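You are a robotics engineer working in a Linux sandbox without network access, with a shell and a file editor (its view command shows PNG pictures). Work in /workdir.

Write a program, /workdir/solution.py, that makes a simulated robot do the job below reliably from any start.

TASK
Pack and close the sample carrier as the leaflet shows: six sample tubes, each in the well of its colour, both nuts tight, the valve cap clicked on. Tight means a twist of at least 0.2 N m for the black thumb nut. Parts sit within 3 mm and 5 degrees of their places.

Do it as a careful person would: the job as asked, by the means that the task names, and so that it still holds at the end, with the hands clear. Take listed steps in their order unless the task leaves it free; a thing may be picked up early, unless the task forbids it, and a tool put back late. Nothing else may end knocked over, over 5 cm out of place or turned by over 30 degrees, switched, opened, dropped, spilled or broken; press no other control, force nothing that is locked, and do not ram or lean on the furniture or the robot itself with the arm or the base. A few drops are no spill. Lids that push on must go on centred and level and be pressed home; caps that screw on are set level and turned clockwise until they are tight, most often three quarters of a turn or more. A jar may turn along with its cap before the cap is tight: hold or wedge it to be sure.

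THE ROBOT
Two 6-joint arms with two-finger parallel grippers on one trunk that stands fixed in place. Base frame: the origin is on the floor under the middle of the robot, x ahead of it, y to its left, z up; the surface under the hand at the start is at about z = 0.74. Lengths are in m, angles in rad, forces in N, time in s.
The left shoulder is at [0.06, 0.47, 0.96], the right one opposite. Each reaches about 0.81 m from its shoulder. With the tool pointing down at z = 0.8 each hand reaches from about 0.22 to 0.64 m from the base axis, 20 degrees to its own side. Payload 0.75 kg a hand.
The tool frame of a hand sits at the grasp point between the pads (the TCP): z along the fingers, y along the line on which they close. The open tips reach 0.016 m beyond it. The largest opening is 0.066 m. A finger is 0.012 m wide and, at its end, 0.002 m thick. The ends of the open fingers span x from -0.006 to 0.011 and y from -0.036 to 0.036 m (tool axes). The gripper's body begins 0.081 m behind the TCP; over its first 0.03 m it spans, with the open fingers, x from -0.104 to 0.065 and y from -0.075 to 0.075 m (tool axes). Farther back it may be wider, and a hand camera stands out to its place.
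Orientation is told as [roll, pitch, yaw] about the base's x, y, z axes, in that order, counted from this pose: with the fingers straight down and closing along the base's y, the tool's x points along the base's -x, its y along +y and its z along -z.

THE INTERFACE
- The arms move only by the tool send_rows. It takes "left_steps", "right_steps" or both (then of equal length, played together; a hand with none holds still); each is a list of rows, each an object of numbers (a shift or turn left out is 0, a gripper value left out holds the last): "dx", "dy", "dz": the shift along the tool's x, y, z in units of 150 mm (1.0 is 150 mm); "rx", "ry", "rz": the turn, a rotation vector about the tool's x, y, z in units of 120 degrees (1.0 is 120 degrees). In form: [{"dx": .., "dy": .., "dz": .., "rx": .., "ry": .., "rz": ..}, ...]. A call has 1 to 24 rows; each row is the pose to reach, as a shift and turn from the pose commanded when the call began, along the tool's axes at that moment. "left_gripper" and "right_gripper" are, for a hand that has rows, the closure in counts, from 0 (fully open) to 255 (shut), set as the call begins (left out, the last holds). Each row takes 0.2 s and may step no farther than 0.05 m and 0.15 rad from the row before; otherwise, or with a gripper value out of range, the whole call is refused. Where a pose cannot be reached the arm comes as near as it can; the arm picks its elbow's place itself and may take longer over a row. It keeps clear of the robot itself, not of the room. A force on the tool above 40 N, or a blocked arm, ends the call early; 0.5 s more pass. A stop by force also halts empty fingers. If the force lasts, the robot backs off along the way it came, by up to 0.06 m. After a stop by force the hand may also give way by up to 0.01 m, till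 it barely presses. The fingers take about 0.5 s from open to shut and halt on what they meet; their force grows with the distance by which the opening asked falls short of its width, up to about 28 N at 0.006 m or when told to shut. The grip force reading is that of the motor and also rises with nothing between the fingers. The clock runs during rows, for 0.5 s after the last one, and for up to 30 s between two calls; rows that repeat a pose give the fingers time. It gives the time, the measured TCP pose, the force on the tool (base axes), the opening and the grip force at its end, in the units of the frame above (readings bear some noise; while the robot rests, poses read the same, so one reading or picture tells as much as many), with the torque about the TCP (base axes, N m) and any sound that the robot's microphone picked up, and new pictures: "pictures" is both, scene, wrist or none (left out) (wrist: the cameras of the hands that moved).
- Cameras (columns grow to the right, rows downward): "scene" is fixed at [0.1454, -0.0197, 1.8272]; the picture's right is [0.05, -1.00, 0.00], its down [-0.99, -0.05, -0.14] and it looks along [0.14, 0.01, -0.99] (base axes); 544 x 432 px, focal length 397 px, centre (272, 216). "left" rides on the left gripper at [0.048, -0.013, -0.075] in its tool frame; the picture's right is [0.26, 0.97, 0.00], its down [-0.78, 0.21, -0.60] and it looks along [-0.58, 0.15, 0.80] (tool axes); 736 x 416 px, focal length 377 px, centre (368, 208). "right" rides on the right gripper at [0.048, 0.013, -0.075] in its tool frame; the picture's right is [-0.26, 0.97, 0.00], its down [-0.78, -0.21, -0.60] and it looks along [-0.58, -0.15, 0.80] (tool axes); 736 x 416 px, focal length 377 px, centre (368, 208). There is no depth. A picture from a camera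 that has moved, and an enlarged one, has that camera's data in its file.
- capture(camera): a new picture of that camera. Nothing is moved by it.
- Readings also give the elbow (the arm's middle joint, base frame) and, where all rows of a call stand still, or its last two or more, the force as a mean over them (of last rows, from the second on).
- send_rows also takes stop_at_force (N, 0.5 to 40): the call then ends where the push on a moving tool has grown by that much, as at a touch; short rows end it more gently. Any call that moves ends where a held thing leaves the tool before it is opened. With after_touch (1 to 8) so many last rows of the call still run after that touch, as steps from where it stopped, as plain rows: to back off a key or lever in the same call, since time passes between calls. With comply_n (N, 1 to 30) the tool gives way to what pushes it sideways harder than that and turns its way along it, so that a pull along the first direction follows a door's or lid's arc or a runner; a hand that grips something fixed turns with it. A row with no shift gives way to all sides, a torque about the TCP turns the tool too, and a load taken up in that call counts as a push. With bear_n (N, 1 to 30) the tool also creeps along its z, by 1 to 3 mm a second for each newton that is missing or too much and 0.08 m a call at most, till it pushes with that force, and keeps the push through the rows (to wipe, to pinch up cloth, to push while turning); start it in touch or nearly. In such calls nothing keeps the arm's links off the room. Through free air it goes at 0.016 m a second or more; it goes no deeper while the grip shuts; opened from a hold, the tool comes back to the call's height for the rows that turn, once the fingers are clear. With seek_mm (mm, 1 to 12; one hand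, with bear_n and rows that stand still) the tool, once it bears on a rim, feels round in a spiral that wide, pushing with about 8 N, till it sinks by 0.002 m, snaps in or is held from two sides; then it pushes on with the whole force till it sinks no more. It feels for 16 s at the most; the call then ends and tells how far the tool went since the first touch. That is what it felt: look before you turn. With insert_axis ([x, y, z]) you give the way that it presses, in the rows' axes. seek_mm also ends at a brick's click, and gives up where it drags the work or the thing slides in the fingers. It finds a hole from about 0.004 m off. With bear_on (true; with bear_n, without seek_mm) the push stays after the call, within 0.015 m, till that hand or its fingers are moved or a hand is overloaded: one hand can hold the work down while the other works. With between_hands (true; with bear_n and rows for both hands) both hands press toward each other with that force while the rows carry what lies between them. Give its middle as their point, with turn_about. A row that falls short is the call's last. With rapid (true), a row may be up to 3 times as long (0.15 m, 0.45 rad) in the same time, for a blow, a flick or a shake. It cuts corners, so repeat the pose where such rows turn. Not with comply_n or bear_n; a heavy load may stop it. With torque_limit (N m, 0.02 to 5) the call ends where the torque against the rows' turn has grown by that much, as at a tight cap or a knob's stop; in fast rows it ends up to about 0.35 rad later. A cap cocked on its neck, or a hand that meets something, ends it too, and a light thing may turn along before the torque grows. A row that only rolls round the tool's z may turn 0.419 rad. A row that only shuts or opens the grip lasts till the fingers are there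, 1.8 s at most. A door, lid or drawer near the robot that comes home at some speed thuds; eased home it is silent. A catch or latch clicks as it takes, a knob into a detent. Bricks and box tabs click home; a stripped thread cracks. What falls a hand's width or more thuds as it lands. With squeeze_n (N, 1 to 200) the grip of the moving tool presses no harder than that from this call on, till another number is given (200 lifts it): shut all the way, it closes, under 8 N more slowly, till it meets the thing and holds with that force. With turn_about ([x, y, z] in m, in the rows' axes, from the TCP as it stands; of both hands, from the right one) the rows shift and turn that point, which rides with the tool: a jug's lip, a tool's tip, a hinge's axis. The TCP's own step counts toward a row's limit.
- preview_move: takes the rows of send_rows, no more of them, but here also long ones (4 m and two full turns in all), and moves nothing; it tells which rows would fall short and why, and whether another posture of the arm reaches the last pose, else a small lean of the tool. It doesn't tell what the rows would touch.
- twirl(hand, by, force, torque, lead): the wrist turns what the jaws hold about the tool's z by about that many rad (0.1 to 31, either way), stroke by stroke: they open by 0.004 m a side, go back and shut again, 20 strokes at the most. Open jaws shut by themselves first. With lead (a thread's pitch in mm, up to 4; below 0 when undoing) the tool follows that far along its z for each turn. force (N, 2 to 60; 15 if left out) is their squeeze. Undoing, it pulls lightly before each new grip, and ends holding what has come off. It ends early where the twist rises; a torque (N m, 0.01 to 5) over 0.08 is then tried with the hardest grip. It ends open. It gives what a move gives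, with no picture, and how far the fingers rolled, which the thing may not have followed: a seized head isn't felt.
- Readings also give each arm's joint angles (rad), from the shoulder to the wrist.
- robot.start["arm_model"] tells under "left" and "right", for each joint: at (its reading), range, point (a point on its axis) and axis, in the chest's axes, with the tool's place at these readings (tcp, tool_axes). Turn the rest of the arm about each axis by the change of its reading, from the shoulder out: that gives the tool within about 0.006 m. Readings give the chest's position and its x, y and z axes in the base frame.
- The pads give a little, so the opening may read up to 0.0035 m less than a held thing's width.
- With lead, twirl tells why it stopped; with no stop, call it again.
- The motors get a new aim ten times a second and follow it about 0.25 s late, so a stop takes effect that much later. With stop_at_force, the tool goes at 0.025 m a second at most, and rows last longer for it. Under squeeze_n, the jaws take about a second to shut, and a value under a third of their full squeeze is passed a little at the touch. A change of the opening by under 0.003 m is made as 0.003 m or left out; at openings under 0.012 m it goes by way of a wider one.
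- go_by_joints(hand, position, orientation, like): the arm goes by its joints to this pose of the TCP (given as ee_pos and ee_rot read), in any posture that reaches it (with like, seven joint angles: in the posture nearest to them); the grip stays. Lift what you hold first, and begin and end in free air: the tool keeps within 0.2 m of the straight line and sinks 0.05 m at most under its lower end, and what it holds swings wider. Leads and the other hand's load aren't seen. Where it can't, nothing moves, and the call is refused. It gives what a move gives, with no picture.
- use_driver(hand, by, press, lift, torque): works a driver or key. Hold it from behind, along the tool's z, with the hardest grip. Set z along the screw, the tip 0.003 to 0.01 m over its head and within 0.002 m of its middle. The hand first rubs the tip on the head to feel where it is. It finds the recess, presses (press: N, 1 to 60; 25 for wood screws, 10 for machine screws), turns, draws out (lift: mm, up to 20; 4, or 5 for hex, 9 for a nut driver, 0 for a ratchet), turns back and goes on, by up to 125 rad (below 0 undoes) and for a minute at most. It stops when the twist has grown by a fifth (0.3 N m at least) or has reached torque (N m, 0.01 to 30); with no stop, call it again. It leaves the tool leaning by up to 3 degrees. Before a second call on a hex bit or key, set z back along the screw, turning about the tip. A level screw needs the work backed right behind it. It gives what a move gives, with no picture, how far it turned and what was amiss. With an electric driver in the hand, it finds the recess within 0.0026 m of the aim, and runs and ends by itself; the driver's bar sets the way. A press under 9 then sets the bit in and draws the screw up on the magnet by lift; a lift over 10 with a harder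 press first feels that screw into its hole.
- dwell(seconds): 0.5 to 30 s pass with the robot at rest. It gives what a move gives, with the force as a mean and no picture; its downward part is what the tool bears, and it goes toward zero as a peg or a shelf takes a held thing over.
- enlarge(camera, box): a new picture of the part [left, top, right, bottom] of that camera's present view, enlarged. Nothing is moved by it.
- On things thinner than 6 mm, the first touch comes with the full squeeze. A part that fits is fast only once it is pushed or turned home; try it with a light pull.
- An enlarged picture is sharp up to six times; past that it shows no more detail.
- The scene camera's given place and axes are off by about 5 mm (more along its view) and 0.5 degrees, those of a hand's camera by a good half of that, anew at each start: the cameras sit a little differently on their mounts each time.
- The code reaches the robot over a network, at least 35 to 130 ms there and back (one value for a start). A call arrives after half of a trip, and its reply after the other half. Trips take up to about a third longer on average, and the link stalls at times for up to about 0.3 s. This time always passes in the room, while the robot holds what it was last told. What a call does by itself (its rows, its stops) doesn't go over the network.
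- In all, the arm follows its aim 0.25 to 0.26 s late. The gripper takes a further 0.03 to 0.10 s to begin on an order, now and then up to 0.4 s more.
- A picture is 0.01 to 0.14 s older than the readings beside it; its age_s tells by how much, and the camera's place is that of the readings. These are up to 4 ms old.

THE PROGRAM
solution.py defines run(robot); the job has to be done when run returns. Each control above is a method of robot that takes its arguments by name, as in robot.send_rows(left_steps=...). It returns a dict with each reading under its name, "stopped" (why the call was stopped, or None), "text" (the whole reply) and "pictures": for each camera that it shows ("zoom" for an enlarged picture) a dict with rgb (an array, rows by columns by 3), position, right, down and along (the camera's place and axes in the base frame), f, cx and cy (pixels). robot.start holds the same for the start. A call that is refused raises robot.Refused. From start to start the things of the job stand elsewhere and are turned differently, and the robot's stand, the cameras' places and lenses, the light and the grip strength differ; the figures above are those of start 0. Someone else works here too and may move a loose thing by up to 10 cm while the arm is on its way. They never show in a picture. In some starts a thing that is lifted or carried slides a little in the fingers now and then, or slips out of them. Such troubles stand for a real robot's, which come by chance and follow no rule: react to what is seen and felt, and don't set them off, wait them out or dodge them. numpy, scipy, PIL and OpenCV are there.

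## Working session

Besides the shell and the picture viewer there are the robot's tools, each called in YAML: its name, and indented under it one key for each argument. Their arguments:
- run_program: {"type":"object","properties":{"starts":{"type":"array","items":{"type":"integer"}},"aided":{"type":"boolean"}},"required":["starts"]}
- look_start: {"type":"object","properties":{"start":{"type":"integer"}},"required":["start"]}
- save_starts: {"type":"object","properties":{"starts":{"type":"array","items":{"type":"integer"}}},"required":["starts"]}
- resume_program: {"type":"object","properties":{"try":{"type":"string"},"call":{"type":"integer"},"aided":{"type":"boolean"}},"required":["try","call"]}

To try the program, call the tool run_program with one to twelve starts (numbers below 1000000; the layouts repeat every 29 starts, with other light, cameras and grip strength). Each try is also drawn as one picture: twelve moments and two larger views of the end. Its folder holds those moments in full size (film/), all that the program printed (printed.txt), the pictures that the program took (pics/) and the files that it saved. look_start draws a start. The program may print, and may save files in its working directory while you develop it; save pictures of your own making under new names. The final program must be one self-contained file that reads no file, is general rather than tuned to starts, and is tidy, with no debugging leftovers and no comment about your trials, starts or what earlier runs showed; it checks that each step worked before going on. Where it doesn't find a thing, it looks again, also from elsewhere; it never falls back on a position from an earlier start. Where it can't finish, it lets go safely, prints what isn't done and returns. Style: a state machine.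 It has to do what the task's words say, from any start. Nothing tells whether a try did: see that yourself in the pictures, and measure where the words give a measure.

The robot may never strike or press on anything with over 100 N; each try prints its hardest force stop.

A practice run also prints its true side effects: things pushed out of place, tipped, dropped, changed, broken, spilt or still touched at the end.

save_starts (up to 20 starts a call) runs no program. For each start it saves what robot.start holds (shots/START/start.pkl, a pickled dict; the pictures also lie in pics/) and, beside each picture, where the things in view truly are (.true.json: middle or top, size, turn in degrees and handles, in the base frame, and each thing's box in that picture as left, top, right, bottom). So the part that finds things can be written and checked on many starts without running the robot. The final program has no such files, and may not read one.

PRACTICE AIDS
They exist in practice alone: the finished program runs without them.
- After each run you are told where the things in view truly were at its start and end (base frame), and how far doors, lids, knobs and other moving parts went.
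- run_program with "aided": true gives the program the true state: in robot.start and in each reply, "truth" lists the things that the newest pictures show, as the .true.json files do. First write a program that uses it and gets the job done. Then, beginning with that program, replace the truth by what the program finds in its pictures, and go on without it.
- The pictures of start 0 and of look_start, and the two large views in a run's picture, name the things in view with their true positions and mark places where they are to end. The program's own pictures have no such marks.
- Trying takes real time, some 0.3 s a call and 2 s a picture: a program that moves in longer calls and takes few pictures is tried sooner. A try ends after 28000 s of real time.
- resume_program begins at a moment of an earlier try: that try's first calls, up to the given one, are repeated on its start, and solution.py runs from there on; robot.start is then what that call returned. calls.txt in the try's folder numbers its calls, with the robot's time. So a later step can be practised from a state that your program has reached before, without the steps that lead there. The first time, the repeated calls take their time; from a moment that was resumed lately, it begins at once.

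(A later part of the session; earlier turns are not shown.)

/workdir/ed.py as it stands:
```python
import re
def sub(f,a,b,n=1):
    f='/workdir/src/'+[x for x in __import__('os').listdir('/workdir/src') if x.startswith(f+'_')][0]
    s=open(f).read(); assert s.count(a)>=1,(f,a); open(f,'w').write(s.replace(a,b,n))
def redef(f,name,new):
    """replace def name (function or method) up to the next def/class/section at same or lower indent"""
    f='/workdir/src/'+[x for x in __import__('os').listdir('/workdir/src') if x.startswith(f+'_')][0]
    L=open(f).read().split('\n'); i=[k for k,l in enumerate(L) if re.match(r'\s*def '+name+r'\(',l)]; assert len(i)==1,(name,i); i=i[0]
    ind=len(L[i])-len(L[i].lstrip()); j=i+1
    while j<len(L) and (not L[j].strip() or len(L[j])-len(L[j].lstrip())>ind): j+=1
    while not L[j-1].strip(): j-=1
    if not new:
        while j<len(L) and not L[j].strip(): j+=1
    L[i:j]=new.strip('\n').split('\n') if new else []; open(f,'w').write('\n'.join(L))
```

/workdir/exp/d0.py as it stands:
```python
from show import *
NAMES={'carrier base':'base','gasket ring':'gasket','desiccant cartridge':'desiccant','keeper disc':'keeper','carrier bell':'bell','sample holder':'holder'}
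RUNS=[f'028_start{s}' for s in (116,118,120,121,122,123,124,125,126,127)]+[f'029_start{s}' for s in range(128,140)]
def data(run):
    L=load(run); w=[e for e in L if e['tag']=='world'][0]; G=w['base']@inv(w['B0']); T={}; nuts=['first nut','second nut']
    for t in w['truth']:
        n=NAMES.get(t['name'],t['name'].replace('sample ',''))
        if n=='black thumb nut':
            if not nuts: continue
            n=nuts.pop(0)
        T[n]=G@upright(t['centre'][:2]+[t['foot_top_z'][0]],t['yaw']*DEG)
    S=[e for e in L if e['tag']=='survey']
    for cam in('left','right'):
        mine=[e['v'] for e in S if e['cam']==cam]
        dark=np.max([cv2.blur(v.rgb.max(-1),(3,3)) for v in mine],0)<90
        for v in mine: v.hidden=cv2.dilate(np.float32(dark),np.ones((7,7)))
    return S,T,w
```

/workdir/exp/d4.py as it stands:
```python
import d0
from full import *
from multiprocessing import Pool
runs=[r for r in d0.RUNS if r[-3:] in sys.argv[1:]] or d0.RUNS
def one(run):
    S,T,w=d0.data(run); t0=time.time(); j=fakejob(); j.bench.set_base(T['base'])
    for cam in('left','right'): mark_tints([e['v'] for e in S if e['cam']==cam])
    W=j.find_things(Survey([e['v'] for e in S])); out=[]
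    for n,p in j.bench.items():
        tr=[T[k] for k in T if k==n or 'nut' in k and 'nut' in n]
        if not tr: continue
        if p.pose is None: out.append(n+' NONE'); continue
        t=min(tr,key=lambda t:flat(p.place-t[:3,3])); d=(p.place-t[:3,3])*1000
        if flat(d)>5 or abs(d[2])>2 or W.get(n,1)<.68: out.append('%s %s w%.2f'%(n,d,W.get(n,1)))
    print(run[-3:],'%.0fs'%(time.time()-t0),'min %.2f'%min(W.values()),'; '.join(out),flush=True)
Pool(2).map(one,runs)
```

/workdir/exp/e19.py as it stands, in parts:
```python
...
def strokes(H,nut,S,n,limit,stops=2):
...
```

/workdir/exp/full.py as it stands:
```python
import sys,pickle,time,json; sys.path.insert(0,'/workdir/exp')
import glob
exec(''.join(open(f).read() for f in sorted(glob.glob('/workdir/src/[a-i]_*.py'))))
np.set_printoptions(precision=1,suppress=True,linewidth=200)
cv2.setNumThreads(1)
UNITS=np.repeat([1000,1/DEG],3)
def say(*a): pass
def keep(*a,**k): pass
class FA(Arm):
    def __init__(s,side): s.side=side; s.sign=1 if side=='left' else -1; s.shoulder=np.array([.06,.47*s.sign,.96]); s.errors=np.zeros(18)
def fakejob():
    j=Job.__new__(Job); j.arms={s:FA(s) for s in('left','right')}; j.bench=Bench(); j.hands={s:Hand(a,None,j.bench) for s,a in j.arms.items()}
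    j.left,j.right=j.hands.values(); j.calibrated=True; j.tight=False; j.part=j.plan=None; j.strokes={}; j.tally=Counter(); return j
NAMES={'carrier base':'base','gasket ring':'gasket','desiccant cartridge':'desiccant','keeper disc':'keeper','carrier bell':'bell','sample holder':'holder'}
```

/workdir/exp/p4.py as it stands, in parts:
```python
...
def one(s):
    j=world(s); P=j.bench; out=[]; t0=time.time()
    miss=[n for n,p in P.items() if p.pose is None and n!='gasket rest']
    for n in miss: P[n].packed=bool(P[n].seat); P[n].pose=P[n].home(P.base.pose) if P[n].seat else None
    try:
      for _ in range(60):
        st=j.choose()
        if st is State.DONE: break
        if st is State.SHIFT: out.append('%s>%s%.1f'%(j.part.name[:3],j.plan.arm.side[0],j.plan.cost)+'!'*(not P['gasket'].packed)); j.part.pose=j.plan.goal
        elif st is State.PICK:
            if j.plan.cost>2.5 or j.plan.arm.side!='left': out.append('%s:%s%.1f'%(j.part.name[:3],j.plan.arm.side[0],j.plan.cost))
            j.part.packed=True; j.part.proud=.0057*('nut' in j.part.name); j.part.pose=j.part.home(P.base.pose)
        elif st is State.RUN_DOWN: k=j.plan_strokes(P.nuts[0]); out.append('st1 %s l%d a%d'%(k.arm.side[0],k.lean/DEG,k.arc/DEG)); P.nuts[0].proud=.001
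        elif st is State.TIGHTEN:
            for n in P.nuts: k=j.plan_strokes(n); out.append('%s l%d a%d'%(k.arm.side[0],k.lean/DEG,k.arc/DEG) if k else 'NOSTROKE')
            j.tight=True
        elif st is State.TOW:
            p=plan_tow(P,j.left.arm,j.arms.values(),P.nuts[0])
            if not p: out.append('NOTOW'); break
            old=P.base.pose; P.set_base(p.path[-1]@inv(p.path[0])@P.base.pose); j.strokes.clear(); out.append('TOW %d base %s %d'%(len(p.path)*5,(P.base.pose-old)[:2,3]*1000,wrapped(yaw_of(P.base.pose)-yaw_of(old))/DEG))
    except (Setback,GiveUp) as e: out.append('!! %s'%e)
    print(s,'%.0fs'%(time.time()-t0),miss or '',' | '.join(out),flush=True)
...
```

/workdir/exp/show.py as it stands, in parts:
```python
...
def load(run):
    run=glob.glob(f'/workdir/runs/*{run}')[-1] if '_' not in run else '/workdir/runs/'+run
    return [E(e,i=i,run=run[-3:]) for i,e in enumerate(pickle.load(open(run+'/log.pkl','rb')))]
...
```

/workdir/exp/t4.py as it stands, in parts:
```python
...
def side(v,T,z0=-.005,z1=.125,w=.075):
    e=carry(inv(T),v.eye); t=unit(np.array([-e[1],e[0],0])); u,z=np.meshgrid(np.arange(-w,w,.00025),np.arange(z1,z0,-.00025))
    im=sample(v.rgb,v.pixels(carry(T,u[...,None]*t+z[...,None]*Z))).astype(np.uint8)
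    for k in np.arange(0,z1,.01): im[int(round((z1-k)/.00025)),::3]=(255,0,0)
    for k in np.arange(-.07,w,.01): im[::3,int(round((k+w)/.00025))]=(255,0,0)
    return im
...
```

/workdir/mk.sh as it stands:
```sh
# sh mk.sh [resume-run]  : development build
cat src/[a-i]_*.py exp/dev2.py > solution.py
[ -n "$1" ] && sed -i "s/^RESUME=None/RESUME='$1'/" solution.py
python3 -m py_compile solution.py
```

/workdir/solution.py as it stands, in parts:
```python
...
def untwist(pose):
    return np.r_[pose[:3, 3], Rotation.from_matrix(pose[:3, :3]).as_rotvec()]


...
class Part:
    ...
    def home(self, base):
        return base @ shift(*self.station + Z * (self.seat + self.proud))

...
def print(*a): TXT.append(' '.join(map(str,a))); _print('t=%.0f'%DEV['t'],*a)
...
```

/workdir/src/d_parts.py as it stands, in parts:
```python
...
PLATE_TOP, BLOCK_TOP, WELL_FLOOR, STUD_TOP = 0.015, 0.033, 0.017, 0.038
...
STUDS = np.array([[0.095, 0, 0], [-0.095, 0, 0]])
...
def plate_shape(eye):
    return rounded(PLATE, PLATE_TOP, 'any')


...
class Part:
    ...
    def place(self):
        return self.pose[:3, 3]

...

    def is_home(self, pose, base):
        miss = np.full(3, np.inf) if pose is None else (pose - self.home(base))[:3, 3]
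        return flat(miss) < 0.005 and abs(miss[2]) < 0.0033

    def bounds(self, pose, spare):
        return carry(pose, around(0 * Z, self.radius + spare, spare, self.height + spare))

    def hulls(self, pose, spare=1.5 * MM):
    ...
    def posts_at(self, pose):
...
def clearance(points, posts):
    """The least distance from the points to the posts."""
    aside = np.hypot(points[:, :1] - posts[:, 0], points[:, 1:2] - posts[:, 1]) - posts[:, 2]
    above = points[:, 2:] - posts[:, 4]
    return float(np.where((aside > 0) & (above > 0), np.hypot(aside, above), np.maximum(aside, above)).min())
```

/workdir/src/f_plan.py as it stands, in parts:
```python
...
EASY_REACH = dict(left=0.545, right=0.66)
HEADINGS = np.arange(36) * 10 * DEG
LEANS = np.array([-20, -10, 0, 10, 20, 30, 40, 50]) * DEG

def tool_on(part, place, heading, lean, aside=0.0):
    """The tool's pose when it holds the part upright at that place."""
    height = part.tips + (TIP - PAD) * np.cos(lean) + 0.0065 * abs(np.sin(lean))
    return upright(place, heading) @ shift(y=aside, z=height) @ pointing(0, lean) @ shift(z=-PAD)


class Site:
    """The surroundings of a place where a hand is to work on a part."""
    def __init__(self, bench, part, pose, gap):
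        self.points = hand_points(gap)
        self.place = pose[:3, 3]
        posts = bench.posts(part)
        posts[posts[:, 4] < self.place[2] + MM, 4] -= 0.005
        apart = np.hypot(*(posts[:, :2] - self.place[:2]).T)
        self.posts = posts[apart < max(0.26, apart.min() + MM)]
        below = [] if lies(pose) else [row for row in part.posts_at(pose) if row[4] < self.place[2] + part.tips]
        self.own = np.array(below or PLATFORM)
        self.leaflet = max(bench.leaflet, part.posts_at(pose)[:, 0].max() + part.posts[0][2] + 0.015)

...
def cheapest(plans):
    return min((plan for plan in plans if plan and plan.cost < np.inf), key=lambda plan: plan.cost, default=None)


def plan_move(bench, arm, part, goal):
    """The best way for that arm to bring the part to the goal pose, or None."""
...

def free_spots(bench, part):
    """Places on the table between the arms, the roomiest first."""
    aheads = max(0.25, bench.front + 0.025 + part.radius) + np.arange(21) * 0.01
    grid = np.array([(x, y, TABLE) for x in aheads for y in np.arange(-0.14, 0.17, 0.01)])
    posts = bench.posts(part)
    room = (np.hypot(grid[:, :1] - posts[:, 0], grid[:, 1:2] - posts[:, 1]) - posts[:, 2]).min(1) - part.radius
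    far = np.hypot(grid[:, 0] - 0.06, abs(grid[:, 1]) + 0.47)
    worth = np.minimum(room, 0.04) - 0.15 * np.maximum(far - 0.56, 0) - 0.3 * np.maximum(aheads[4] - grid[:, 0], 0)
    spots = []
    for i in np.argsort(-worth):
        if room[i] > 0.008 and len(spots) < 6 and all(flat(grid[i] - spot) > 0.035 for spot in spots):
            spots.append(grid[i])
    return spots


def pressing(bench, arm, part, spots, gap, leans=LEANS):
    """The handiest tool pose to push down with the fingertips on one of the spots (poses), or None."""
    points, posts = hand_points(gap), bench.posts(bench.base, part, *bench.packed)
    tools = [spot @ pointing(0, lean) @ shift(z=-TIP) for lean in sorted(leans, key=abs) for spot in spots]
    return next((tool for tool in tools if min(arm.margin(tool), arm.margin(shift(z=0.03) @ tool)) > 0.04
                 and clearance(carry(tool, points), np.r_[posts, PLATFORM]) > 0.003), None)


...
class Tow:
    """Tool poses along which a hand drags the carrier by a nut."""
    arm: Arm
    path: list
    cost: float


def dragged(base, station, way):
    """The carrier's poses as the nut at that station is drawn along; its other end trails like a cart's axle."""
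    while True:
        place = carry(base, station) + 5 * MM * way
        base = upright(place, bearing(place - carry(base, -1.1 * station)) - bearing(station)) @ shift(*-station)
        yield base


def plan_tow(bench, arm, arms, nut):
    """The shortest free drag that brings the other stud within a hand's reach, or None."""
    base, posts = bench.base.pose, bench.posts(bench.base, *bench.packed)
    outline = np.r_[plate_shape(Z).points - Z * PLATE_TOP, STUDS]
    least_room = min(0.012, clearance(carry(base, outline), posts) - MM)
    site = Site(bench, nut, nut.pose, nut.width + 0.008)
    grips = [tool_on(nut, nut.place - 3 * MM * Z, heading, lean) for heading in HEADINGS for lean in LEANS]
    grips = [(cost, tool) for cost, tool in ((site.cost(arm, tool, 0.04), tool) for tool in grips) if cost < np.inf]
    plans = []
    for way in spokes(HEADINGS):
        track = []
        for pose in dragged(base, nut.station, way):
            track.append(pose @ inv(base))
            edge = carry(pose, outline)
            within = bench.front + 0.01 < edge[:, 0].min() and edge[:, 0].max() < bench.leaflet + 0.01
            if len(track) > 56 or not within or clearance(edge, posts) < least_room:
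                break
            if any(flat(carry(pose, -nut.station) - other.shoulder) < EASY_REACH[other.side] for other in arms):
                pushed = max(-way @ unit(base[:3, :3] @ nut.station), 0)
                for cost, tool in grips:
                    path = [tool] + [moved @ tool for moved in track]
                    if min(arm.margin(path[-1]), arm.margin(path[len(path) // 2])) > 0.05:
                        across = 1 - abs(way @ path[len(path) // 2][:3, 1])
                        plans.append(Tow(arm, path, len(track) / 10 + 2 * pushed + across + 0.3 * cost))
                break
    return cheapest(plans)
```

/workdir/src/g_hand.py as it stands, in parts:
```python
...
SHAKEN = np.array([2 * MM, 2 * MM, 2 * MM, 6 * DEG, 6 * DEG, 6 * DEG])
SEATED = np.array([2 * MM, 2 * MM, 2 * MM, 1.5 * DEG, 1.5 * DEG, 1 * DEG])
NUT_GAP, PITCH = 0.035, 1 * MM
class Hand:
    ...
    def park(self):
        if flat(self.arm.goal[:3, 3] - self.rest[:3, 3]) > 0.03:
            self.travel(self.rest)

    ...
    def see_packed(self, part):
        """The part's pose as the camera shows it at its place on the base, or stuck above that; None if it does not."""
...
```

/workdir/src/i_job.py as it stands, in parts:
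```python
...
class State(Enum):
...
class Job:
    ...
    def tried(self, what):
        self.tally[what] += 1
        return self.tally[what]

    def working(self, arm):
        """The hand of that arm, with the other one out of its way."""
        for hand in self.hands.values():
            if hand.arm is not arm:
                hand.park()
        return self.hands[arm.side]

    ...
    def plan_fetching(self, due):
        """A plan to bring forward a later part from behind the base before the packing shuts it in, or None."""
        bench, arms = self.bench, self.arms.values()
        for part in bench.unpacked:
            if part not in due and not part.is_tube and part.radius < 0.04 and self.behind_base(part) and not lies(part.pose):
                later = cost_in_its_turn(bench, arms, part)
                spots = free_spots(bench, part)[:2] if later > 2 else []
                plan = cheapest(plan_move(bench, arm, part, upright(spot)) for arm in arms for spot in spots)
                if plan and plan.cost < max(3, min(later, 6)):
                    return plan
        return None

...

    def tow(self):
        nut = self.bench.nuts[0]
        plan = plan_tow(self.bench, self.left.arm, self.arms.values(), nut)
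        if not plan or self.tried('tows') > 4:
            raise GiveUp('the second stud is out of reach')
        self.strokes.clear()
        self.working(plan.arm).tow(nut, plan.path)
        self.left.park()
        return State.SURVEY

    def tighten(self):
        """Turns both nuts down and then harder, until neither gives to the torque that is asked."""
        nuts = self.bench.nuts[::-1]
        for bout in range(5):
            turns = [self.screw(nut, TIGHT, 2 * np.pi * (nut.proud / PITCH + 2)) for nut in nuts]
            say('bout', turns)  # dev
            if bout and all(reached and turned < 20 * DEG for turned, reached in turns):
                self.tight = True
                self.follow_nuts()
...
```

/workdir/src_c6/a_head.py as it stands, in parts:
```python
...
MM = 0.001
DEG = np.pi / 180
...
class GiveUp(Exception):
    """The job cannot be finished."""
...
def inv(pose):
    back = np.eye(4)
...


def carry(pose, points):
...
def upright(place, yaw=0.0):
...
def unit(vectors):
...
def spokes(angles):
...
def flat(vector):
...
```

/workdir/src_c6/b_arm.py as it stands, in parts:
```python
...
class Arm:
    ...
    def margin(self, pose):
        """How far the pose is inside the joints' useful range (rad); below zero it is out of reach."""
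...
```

```bash
cd /workdir; python3 - <<'E'
from ed import *
sub('f',"LEANS = np.array([-20, -10, 0, 10, 20, 30, 40, 50]) * DEG","LEANS = np.array([-20, -10, 0, 10, 20, 30, 40, 50, 56]) * DEG")
sub('f','''    """Tool poses along which a hand drags the carrier by a nut."""
    arm: Arm
    path: list
    cost: float
''','''    """Tool poses along which a hand drags the carrier by a nut, the posts it sweeps and the parts that stand there."""
    arm: Arm
    path: list
    cost: float
    swept: np.ndarray
    in_the_way: list
''')
redef('f','plan_tow','''
def plan_tow(bench, arm, arms, nut):
    """The handiest drag that brings the other stud within a hand's reach, or None."""
    base, loose = bench.base.pose, [part for part in bench.unpacked if part.pose is not None]
    posts = bench.posts(bench.base, *bench.packed, *loose)
    outline = np.r_[plate_shape(Z).points - Z * PLATE_TOP, STUDS]
    least_room = min(0.012, clearance(carry(base, outline), posts) - MM)
    site = Site(bench, nut, nut.pose, nut.width + 0.008)
    grips = [tool_on(nut, nut.place - 3 * MM * Z, heading, lean) for heading in HEADINGS for lean in LEANS]
    grips = [(cost, tool) for cost, tool in ((site.cost(arm, tool, 0.04), tool) for tool in grips) if cost < np.inf]
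    plans = []
    for way in spokes(HEADINGS):
        track = []
        for pose in dragged(base, nut.station, way):
            track.append(pose)
            edge = carry(pose, outline)
            within = bench.front < edge[:, 0].min() and edge[:, 0].max() < bench.leaflet + 0.01
            if len(track) > 56 or not within or clearance(edge, posts) < least_room:
                break
            if any(flat(carry(pose, -nut.station) - other.shoulder) < EASY_REACH[other.side] for other in arms):
                swept = np.concatenate([bench.base.posts_at(moved) for moved in track[::-3]])
                in_the_way = [part for part in loose if clearance(part.place[None], swept) < part.radius + 0.008]
                burden = len(track) / 10 + 2 * max(-way @ unit(base[:3, :3] @ nut.station), 0) + 2 * len(in_the_way)
                for cost, tool in grips:
                    path = [tool] + [moved @ inv(base) @ tool for moved in track]
                    if min(arm.margin(path[-1]), arm.margin(path[len(path) // 2])) > 0.05:
                        across = 1 - abs(way @ path[len(path) // 2][:3, 1])
                        plans.append(Tow(arm, path, burden + across + 0.3 * cost, swept, in_the_way))
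                break
    return cheapest(plans)
''')
sub('f','''def free_spots(bench, part):
    """Places on the table between the arms, the roomiest first."""''','''def free_spots(bench, part, *shunned):
    """Places on the table between the arms and off the shunned posts, the roomiest first."""''')
sub('f',"    posts = bench.posts(part)\n    room =","    posts = np.concatenate([bench.posts(part), *shunned])\n    room =")
sub('f','''def pressing(bench''','''def plan_setting_aside(bench, arms, part, *shunned):
    spots = free_spots(bench, part, *shunned)[:3]
    return cheapest(plan_move(bench, arm, part, upright(spot)) for arm in arms for spot in spots)


def pressing(bench''')
sub('i',"""                spots = free_spots(bench, part)[:2] if later > 2 else []
                plan = cheapest(plan_move(bench, arm, part, upright(spot)) for arm in arms for spot in spots)
""","""                plan = later > 2 and plan_setting_aside(bench, arms, part)
""")
redef('i','tow','''
    def tow(self):
        """Drags the carrier nearer by its first nut, once the way is clear."""
        bench, arms = self.bench, self.arms.values()
        tow = plan_tow(bench, self.left.arm, arms, bench.nuts[0])
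        if not tow or self.tried('tows') > 6:
            raise GiveUp('the second stud is out of reach')
        if tow.in_the_way:
            self.part = tow.in_the_way[0]
            self.plan = plan_setting_aside(bench, arms, self.part, tow.swept)
            if not self.plan:
                raise GiveUp(f'the {self.part.name} is in the way')
            return State.SHIFT
        self.strokes.clear()
        self.working(tow.arm).tow(bench.nuts[0], tow.path)
        self.left.park()
        return State.SURVEY
''')
s=open('exp/p4.py').read()
s=s.replace("            old=P.base.pose;","            if p.in_the_way:\n                j.tow(); out.append('aside %s>%s%.1f'%(j.part.name[:3],j.plan.arm.side[0],j.plan.cost)); j.part.pose=j.plan.goal; continue\n            old=P.base.pose;")
open('exp/p4.py','w').write(s)
E
cd exp; time python3 p4.py 20 5 9 26 15 6
```

```text
5 22s  gre>r3.0 | red>r2.7 | yel>r2.3 | blu>r1.6 | des>r4.4 | st1 l l20 a55 | TOW 230 base [-41.9 210.6] 21 | l l5 a60 | l l5 a59
20 41s  yel>r1.7 | blu>r1.9 | whi>r1.7 | red>r5.0 | st1 l l5 a59 | aside val>l0.8 | TOW 200 base [-138.3  103. ] -29 | l l5 a59 | l l-5 a59
9 20s ['holder'] red>r2.4 | gre>r1.5 | des>r4.2 | st1 l l5 a60 | TOW 230 base [-150.6   72.8] 48 | l l5 a59 | l l-5 a59
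26 17s  whi>r3.1 | yel>r1.5 | red>r1.3 | ora>r1.4 | des>r1.4 | st1 l l5 a60 | TOW 155 base [-90.5 108.4] 16 | l l5 a59 | l l10 a49 | val>r1.5
15 29s ['holder'] whi>r1.5 | ora>r1.5 | des:l4.6 | kee>r1.5 | st1 l l5 a59 | sec:r3.6 | l l5 a59 | r l40 a35
6 42s  ora>r1.7 | blu>r1.2 | whi>r1.2 | red>r1.8 | yel>r1.4 | st1 l l5 a59 | sec>l4.7 | sec:r4.0 | l l5 a59 | l l5 a30
real	1m40.289s
user	2m51.041s
sys	0m0.080s
```

```bash
cd /workdir; sh mk.sh; cat > exp/lint.py <<'E'
import ast,sys,builtins,symtable
src=open(sys.argv[1]).read(); t=symtable.symtable(src,'s','exec'); G={s.get_name() for s in t.get_symbols() if s.is_assigned() or s.is_imported() or s.is_namespace()}
used=set()
def walk(x):
    for s in x.get_symbols():
        if s.is_referenced() and (s.is_global() or x is t):
            used.add(s.get_name())
            if s.get_name() not in G and not hasattr(builtins,s.get_name()): print('undefined',s.get_name(),'in',x.get_name())
        elif x.get_type()=='function' and s.is_local() and not s.is_referenced() and not s.is_parameter() and not any(s.get_name() in c.get_identifiers() for c in x.get_children()) and s.get_name()!='_': print('unused local',s.get_name(),'in',x.get_name())
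    for c in x.get_children(): walk(c)
walk(t); print('unused globals',G-used)
tree=ast.parse(src); attrs={n.attr for n in ast.walk(tree) if isinstance(n,ast.Attribute) and isinstance(n.ctx,ast.Load)}
defs={f.name for c in ast.walk(tree) if isinstance(c,ast.ClassDef) for f in c.body if isinstance(f,ast.FunctionDef)}
print('unused methods',{d for d in defs-attrs if not d.startswith('__') and d.upper() not in attrs})
stores={n.attr for n in ast.walk(tree) if isinstance(n,ast.Attribute) and isinstance(n.ctx,ast.Store)}|{n.target.id for n in ast.walk(tree) if isinstance(n,ast.AnnAssign)}
own={n.attr for n in ast.walk(tree) if isinstance(n,ast.Attribute) and isinstance(n.value,ast.Name) and n.value.id in('self','hand','arm','bench','part','view','watcher','nut','fit','survey')}
print('unknown attrs',own-defs-stores); print('long lines',sum(len(l)>130 for l in src.split('\n') if '# dev' not in l))
E
python3 exp/lint.py solution.py; cd exp; python3 - <<'E'
from show import *
# offline check of see_packed's fits on logged check views
for r in('174','175','181','183','186','193'):
    L=load(r); out=[]
    for e in L:
        if e['tag']=='state': snap=pickle.loads(e['snap'])
        if e['tag']=='check' and e['name']!='gasket':
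            j=fakejob()
            for n,p in j.bench.items(): p.__dict__.update(snap['parts'][n])
            h=j.left; h.look=lambda pts: e['v']; part=j.bench[e['name']]; pose=h.see_packed(part); home=part.home(j.bench.base.pose)
            out.append('%s %s'%(e['name'][:3],None if pose is None else (untwist(inv(home)@pose)*UNITS)[:5]))
    print(r,' '.join(out))
E
```

```text
unused local ball in link_blocks
unused local step in back_off
unused local unspun in swing
unused local name in genexpr
unused local reach in refine
unused local ys in slab
unused local side in hand_blocks
unused local pairs in hand_points
unused local yaws in sight
unused local errors in misses
unused local placed in misses
unused local target in survey_poses
unused local end in plan_move
unused local turned in plan_move
unused local extra in plan_righting
unused local end in plan_righting
unused local foot in face
unused local shape in study_hold
unused local pivot in study_hold
unused local top in see_packed
unused local shape in see_packed
unused local nearer in see_nut
unused local before in tow
unused local yaw in candidates
unused local middle in proven
unused globals {'os', 'run'}
unused methods set()
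unknown attrs {'SPAN', 'CORNER', 'values'}
long lines 11
174 ora [-0.5 -0.5  0.2 -0.4 -0.1] gre [-0.3  0.1  0.6  0.5  1.1] blu [-0.3 -0.   0.6 -0.3 -0. ] yel [ 0.  -0.1  0.2 -0.1 -0.2] whi [ 3.1  0.3  1.1  0.1 -3.2] red [ 0.5  2.6  0.2  2.4 -1.2] des [-0.6 -0.5  0.2 -0.3  0. ] kee [-1.3 -1.   0.3 -0.4  0.3] bel [-0.7  0.7 -0.3  0.2  0.2] val [-0.9 -0.  -0.5  0.4 -0.3]
175 yel [ 1.   0.4  0.5  0.2 -0.5] gre [1.1 0.5 0.7 0.2 0.4] blu [-0.1 -0.5  0.7 -0.4 -0.2] whi [ 2.7 -0.3  0.4 -0.4 -2.7] ora [-0.4  0.2  0.5 -0.   0.2] red [ 0.  -0.4  0.1 -0.4 -0.3] des [-0.1 -0.7  0.3 -0.3  0.1] kee [-2.2  2.6  0.1 -0.2  0.2] kee [-2.2  2.2  0.4 -0.4  0.2] bel [-0.5 -0.1 -0.1  0.3  0.1] val [-0.8  0.5 -0.1 -0.1 -0. ]
181 ora [-0.1  0.1  0.4  0.5  0.2] red [-0.7  0.8  0.4  1.3  0.1] blu [ 0.8  0.   0.9  0.  -0.4] gre [ 3.7  2.6  0.5  3.3 -4.4] whi [ 2.4 -0.1  1.1 -0.  -2.6] yel [ 0.7  0.5  0.3  0.4 -1.3] des [ 0.1  0.2  0.9 -0.1  0. ] kee [-2.   0.   0.3 -0.5  0.4] bel [-1.   0.3 -0.7  0.   0.2] val [ 0.2 -0.1 -0.3 -0.1  0. ]
183 ora [-0.5  0.2  0.3  0.5  0. ] blu [-1.  -0.5  0.6 -0.4  0.3] whi [ 0.5  2.1  0.5  2.2 -0.5] yel [ 0.7  1.7  0.6  0.8 -0.3] red [-0.2  1.1  0.6  0.5 -0.1] gre [-0.7  0.4 -0.1  0.8  0.2] des [-0.1 -0.6  5.3 -5.3 -3. ] des [-2.7  2.1  5.6 -3.8 -1.2] des None des [-4.7  1.1  3.7 -3.5  0. ] des None des [-4.   1.4  3.5 -3.5 -0.4]
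186 red [-0.7  0.4  0.7 -0.1  0.1] gre [ 0.3 -0.3  0.2 -0.4 -0.8] yel [-1.   0.3  0.8  0.2  0.7] blu [-1.   0.2  0.   0.3  0.2] whi [ 0.5  0.   0.9  0.1 -0.3] ora [ 0.1  1.5 -0.1  1.2 -0.6] des [-0.3 -0.4  0.2 -0.  -0.1] kee [-0.  -0.6  0.5 -0.9 -0.2] bel [-0.9 -0.2 -0.4  0.3  0.1] val [-0.4 -1.  -0.2 -0.1 -0. ]
193 ora [-0.3  0.4  0.6  0.4  0.2] whi [ 1.5  2.7  1.1  2.4 -1.4] gre [ 0.5  0.9  0.4  1.2 -0.6] red [-0.5  0.5  0.2  1.   0.3] blu [-0.2  0.6  0.4  0.3 -0.3] yel [ 0.7  0.2  0.5  0.6 -0.9] des [-0.4  0.1  0.5  0.1 -0. ] kee [-0.9 -0.   0.6 -0.4  0.2] bel [-0.5  0.1 -0.7  0.2  0.1] val [-1.2  0.7 -0.3  0.2 -0.2]
```

```bash
cd /workdir; python3 - <<'E'
from ed import *
redef('d','is_home','''
    def is_home(self, pose, base):
        if pose is None:
            return False
        miss = carry(pose, Z * self.height / 2) - carry(self.home(base), Z * self.height / 2)
        return flat(miss) < 0.0045 and abs(miss[2]) < 0.0033
''')
sub('g',"2 * MM, 1.5 * DEG, 1.5 * DEG, 1 * DEG])","2 * MM, 1 * DEG, 1 * DEG, 1 * DEG])")
E
sh mk.sh; cd exp; timeout 500 python3 d4.py | cut -c1-200
```

```text
116 4s min 0.77 
121 4s min 0.73 purple tube [ 6.8 -0.4 -0. ] w1.00
118 4s min 0.70 
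122 4s min 0.73 
120 4s min 0.55 bell [ 209.9 -378.     0. ] w0.55
123 4s min 0.80 
124 4s min 0.63 red tube [ 2.2  1.5 -0.1] w0.66; yellow tube [ 2.8  1.6 -0. ] w0.63; blue tube [7.3 2.1 0. ] w0.68
127 4s min 0.46 desiccant [-5.5 -3.8  0. ] w0.46
128 4s min 0.84 
125 4s min 0.77 
129 4s min 0.78 holder [-1.2 -5.8 -0. ] w1.00
126 4s min 0.76 
130 4s min 0.68 desiccant [ 5.5 -2.4 -0. ] w0.68; purple tube [4.9 3.9 0.1] w1.00
133 4s min 0.52 desiccant [-4.4  2.3  0. ] w0.52; purple tube [ 5.6 -2.3  0. ] w1.00
131 4s min 0.72 desiccant [ 5.7  4.1 -0. ] w0.72; purple tube [ 6.7 -0.6  0. ] w1.00
134 4s min 0.73 
132 4s min 0.72 holder [-0.1 -6.6 -0.1] w1.00; purple tube [ 5.2 -0.8  0. ] w1.00
135 4s min 0.82 bell [ 51.1 -71.8   0.1] w0.86
139 4s min 0.76 
136 4s min 0.73 purple tube [8.8 1.3 0.1] w1.00
137 4s min 0.53 desiccant [-2.9  0.1 -0. ] w0.53
138 4s min 0.59 white tube [ 2.4  5.5 -0. ] w0.59; purple tube [9.  1.7 0.1] w1.00
```

```bash
cd /workdir/exp; sed 's#/workdir/src/#/workdir/src_c6/#' full.py > fullold.py; sed 's/from full import/from fullold import/' d4.py > d4old.py; head -5 d0.py | cut -c1-200; python3 d4old.py 120 124 127 133 135 137 138| cut -c1-200
```

```text
from show import *
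NAMES={'carrier base':'base','gasket ring':'gasket','desiccant cartridge':'desiccant','keeper disc':'keeper','carrier bell':'bell','sample holder':'holder'}
RUNS=[f'028_start{s}' for s in (116,118,120,121,122,123,124,125,126,127)]+[f'029_start{s}' for s in range(128,140)]
def data(run):
    L=load(run); w=[e for e in L if e['tag']=='world'][0]; G=w['base']@inv(w['B0']); T={}; nuts=['first nut','second nut']
120 4s min 0.55 bell [ 209.9 -378.     0. ] w0.55
124 4s min 0.63 red tube [ 2.2  1.5 -0.1] w0.66; yellow tube [ 2.8  1.6 -0. ] w0.63; blue tube [7.3 2.1 0. ] w0.68
133 4s min 0.54 desiccant [-4.1  1.9 -0. ] w0.54; purple tube [ 5.6 -2.3  0. ] w1.00
127 4s min 0.46 desiccant [-5.5 -3.9  0. ] w0.46
137 4s min 0.55 desiccant [-3. -0.  0.] w0.55
135 4s min 0.82 bell [ 51.1 -71.8   0.1] w0.86
138 4s min 0.59 white tube [ 2.4  5.5 -0. ] w0.59; purple tube [9.  1.7 0.1] w1.00
```

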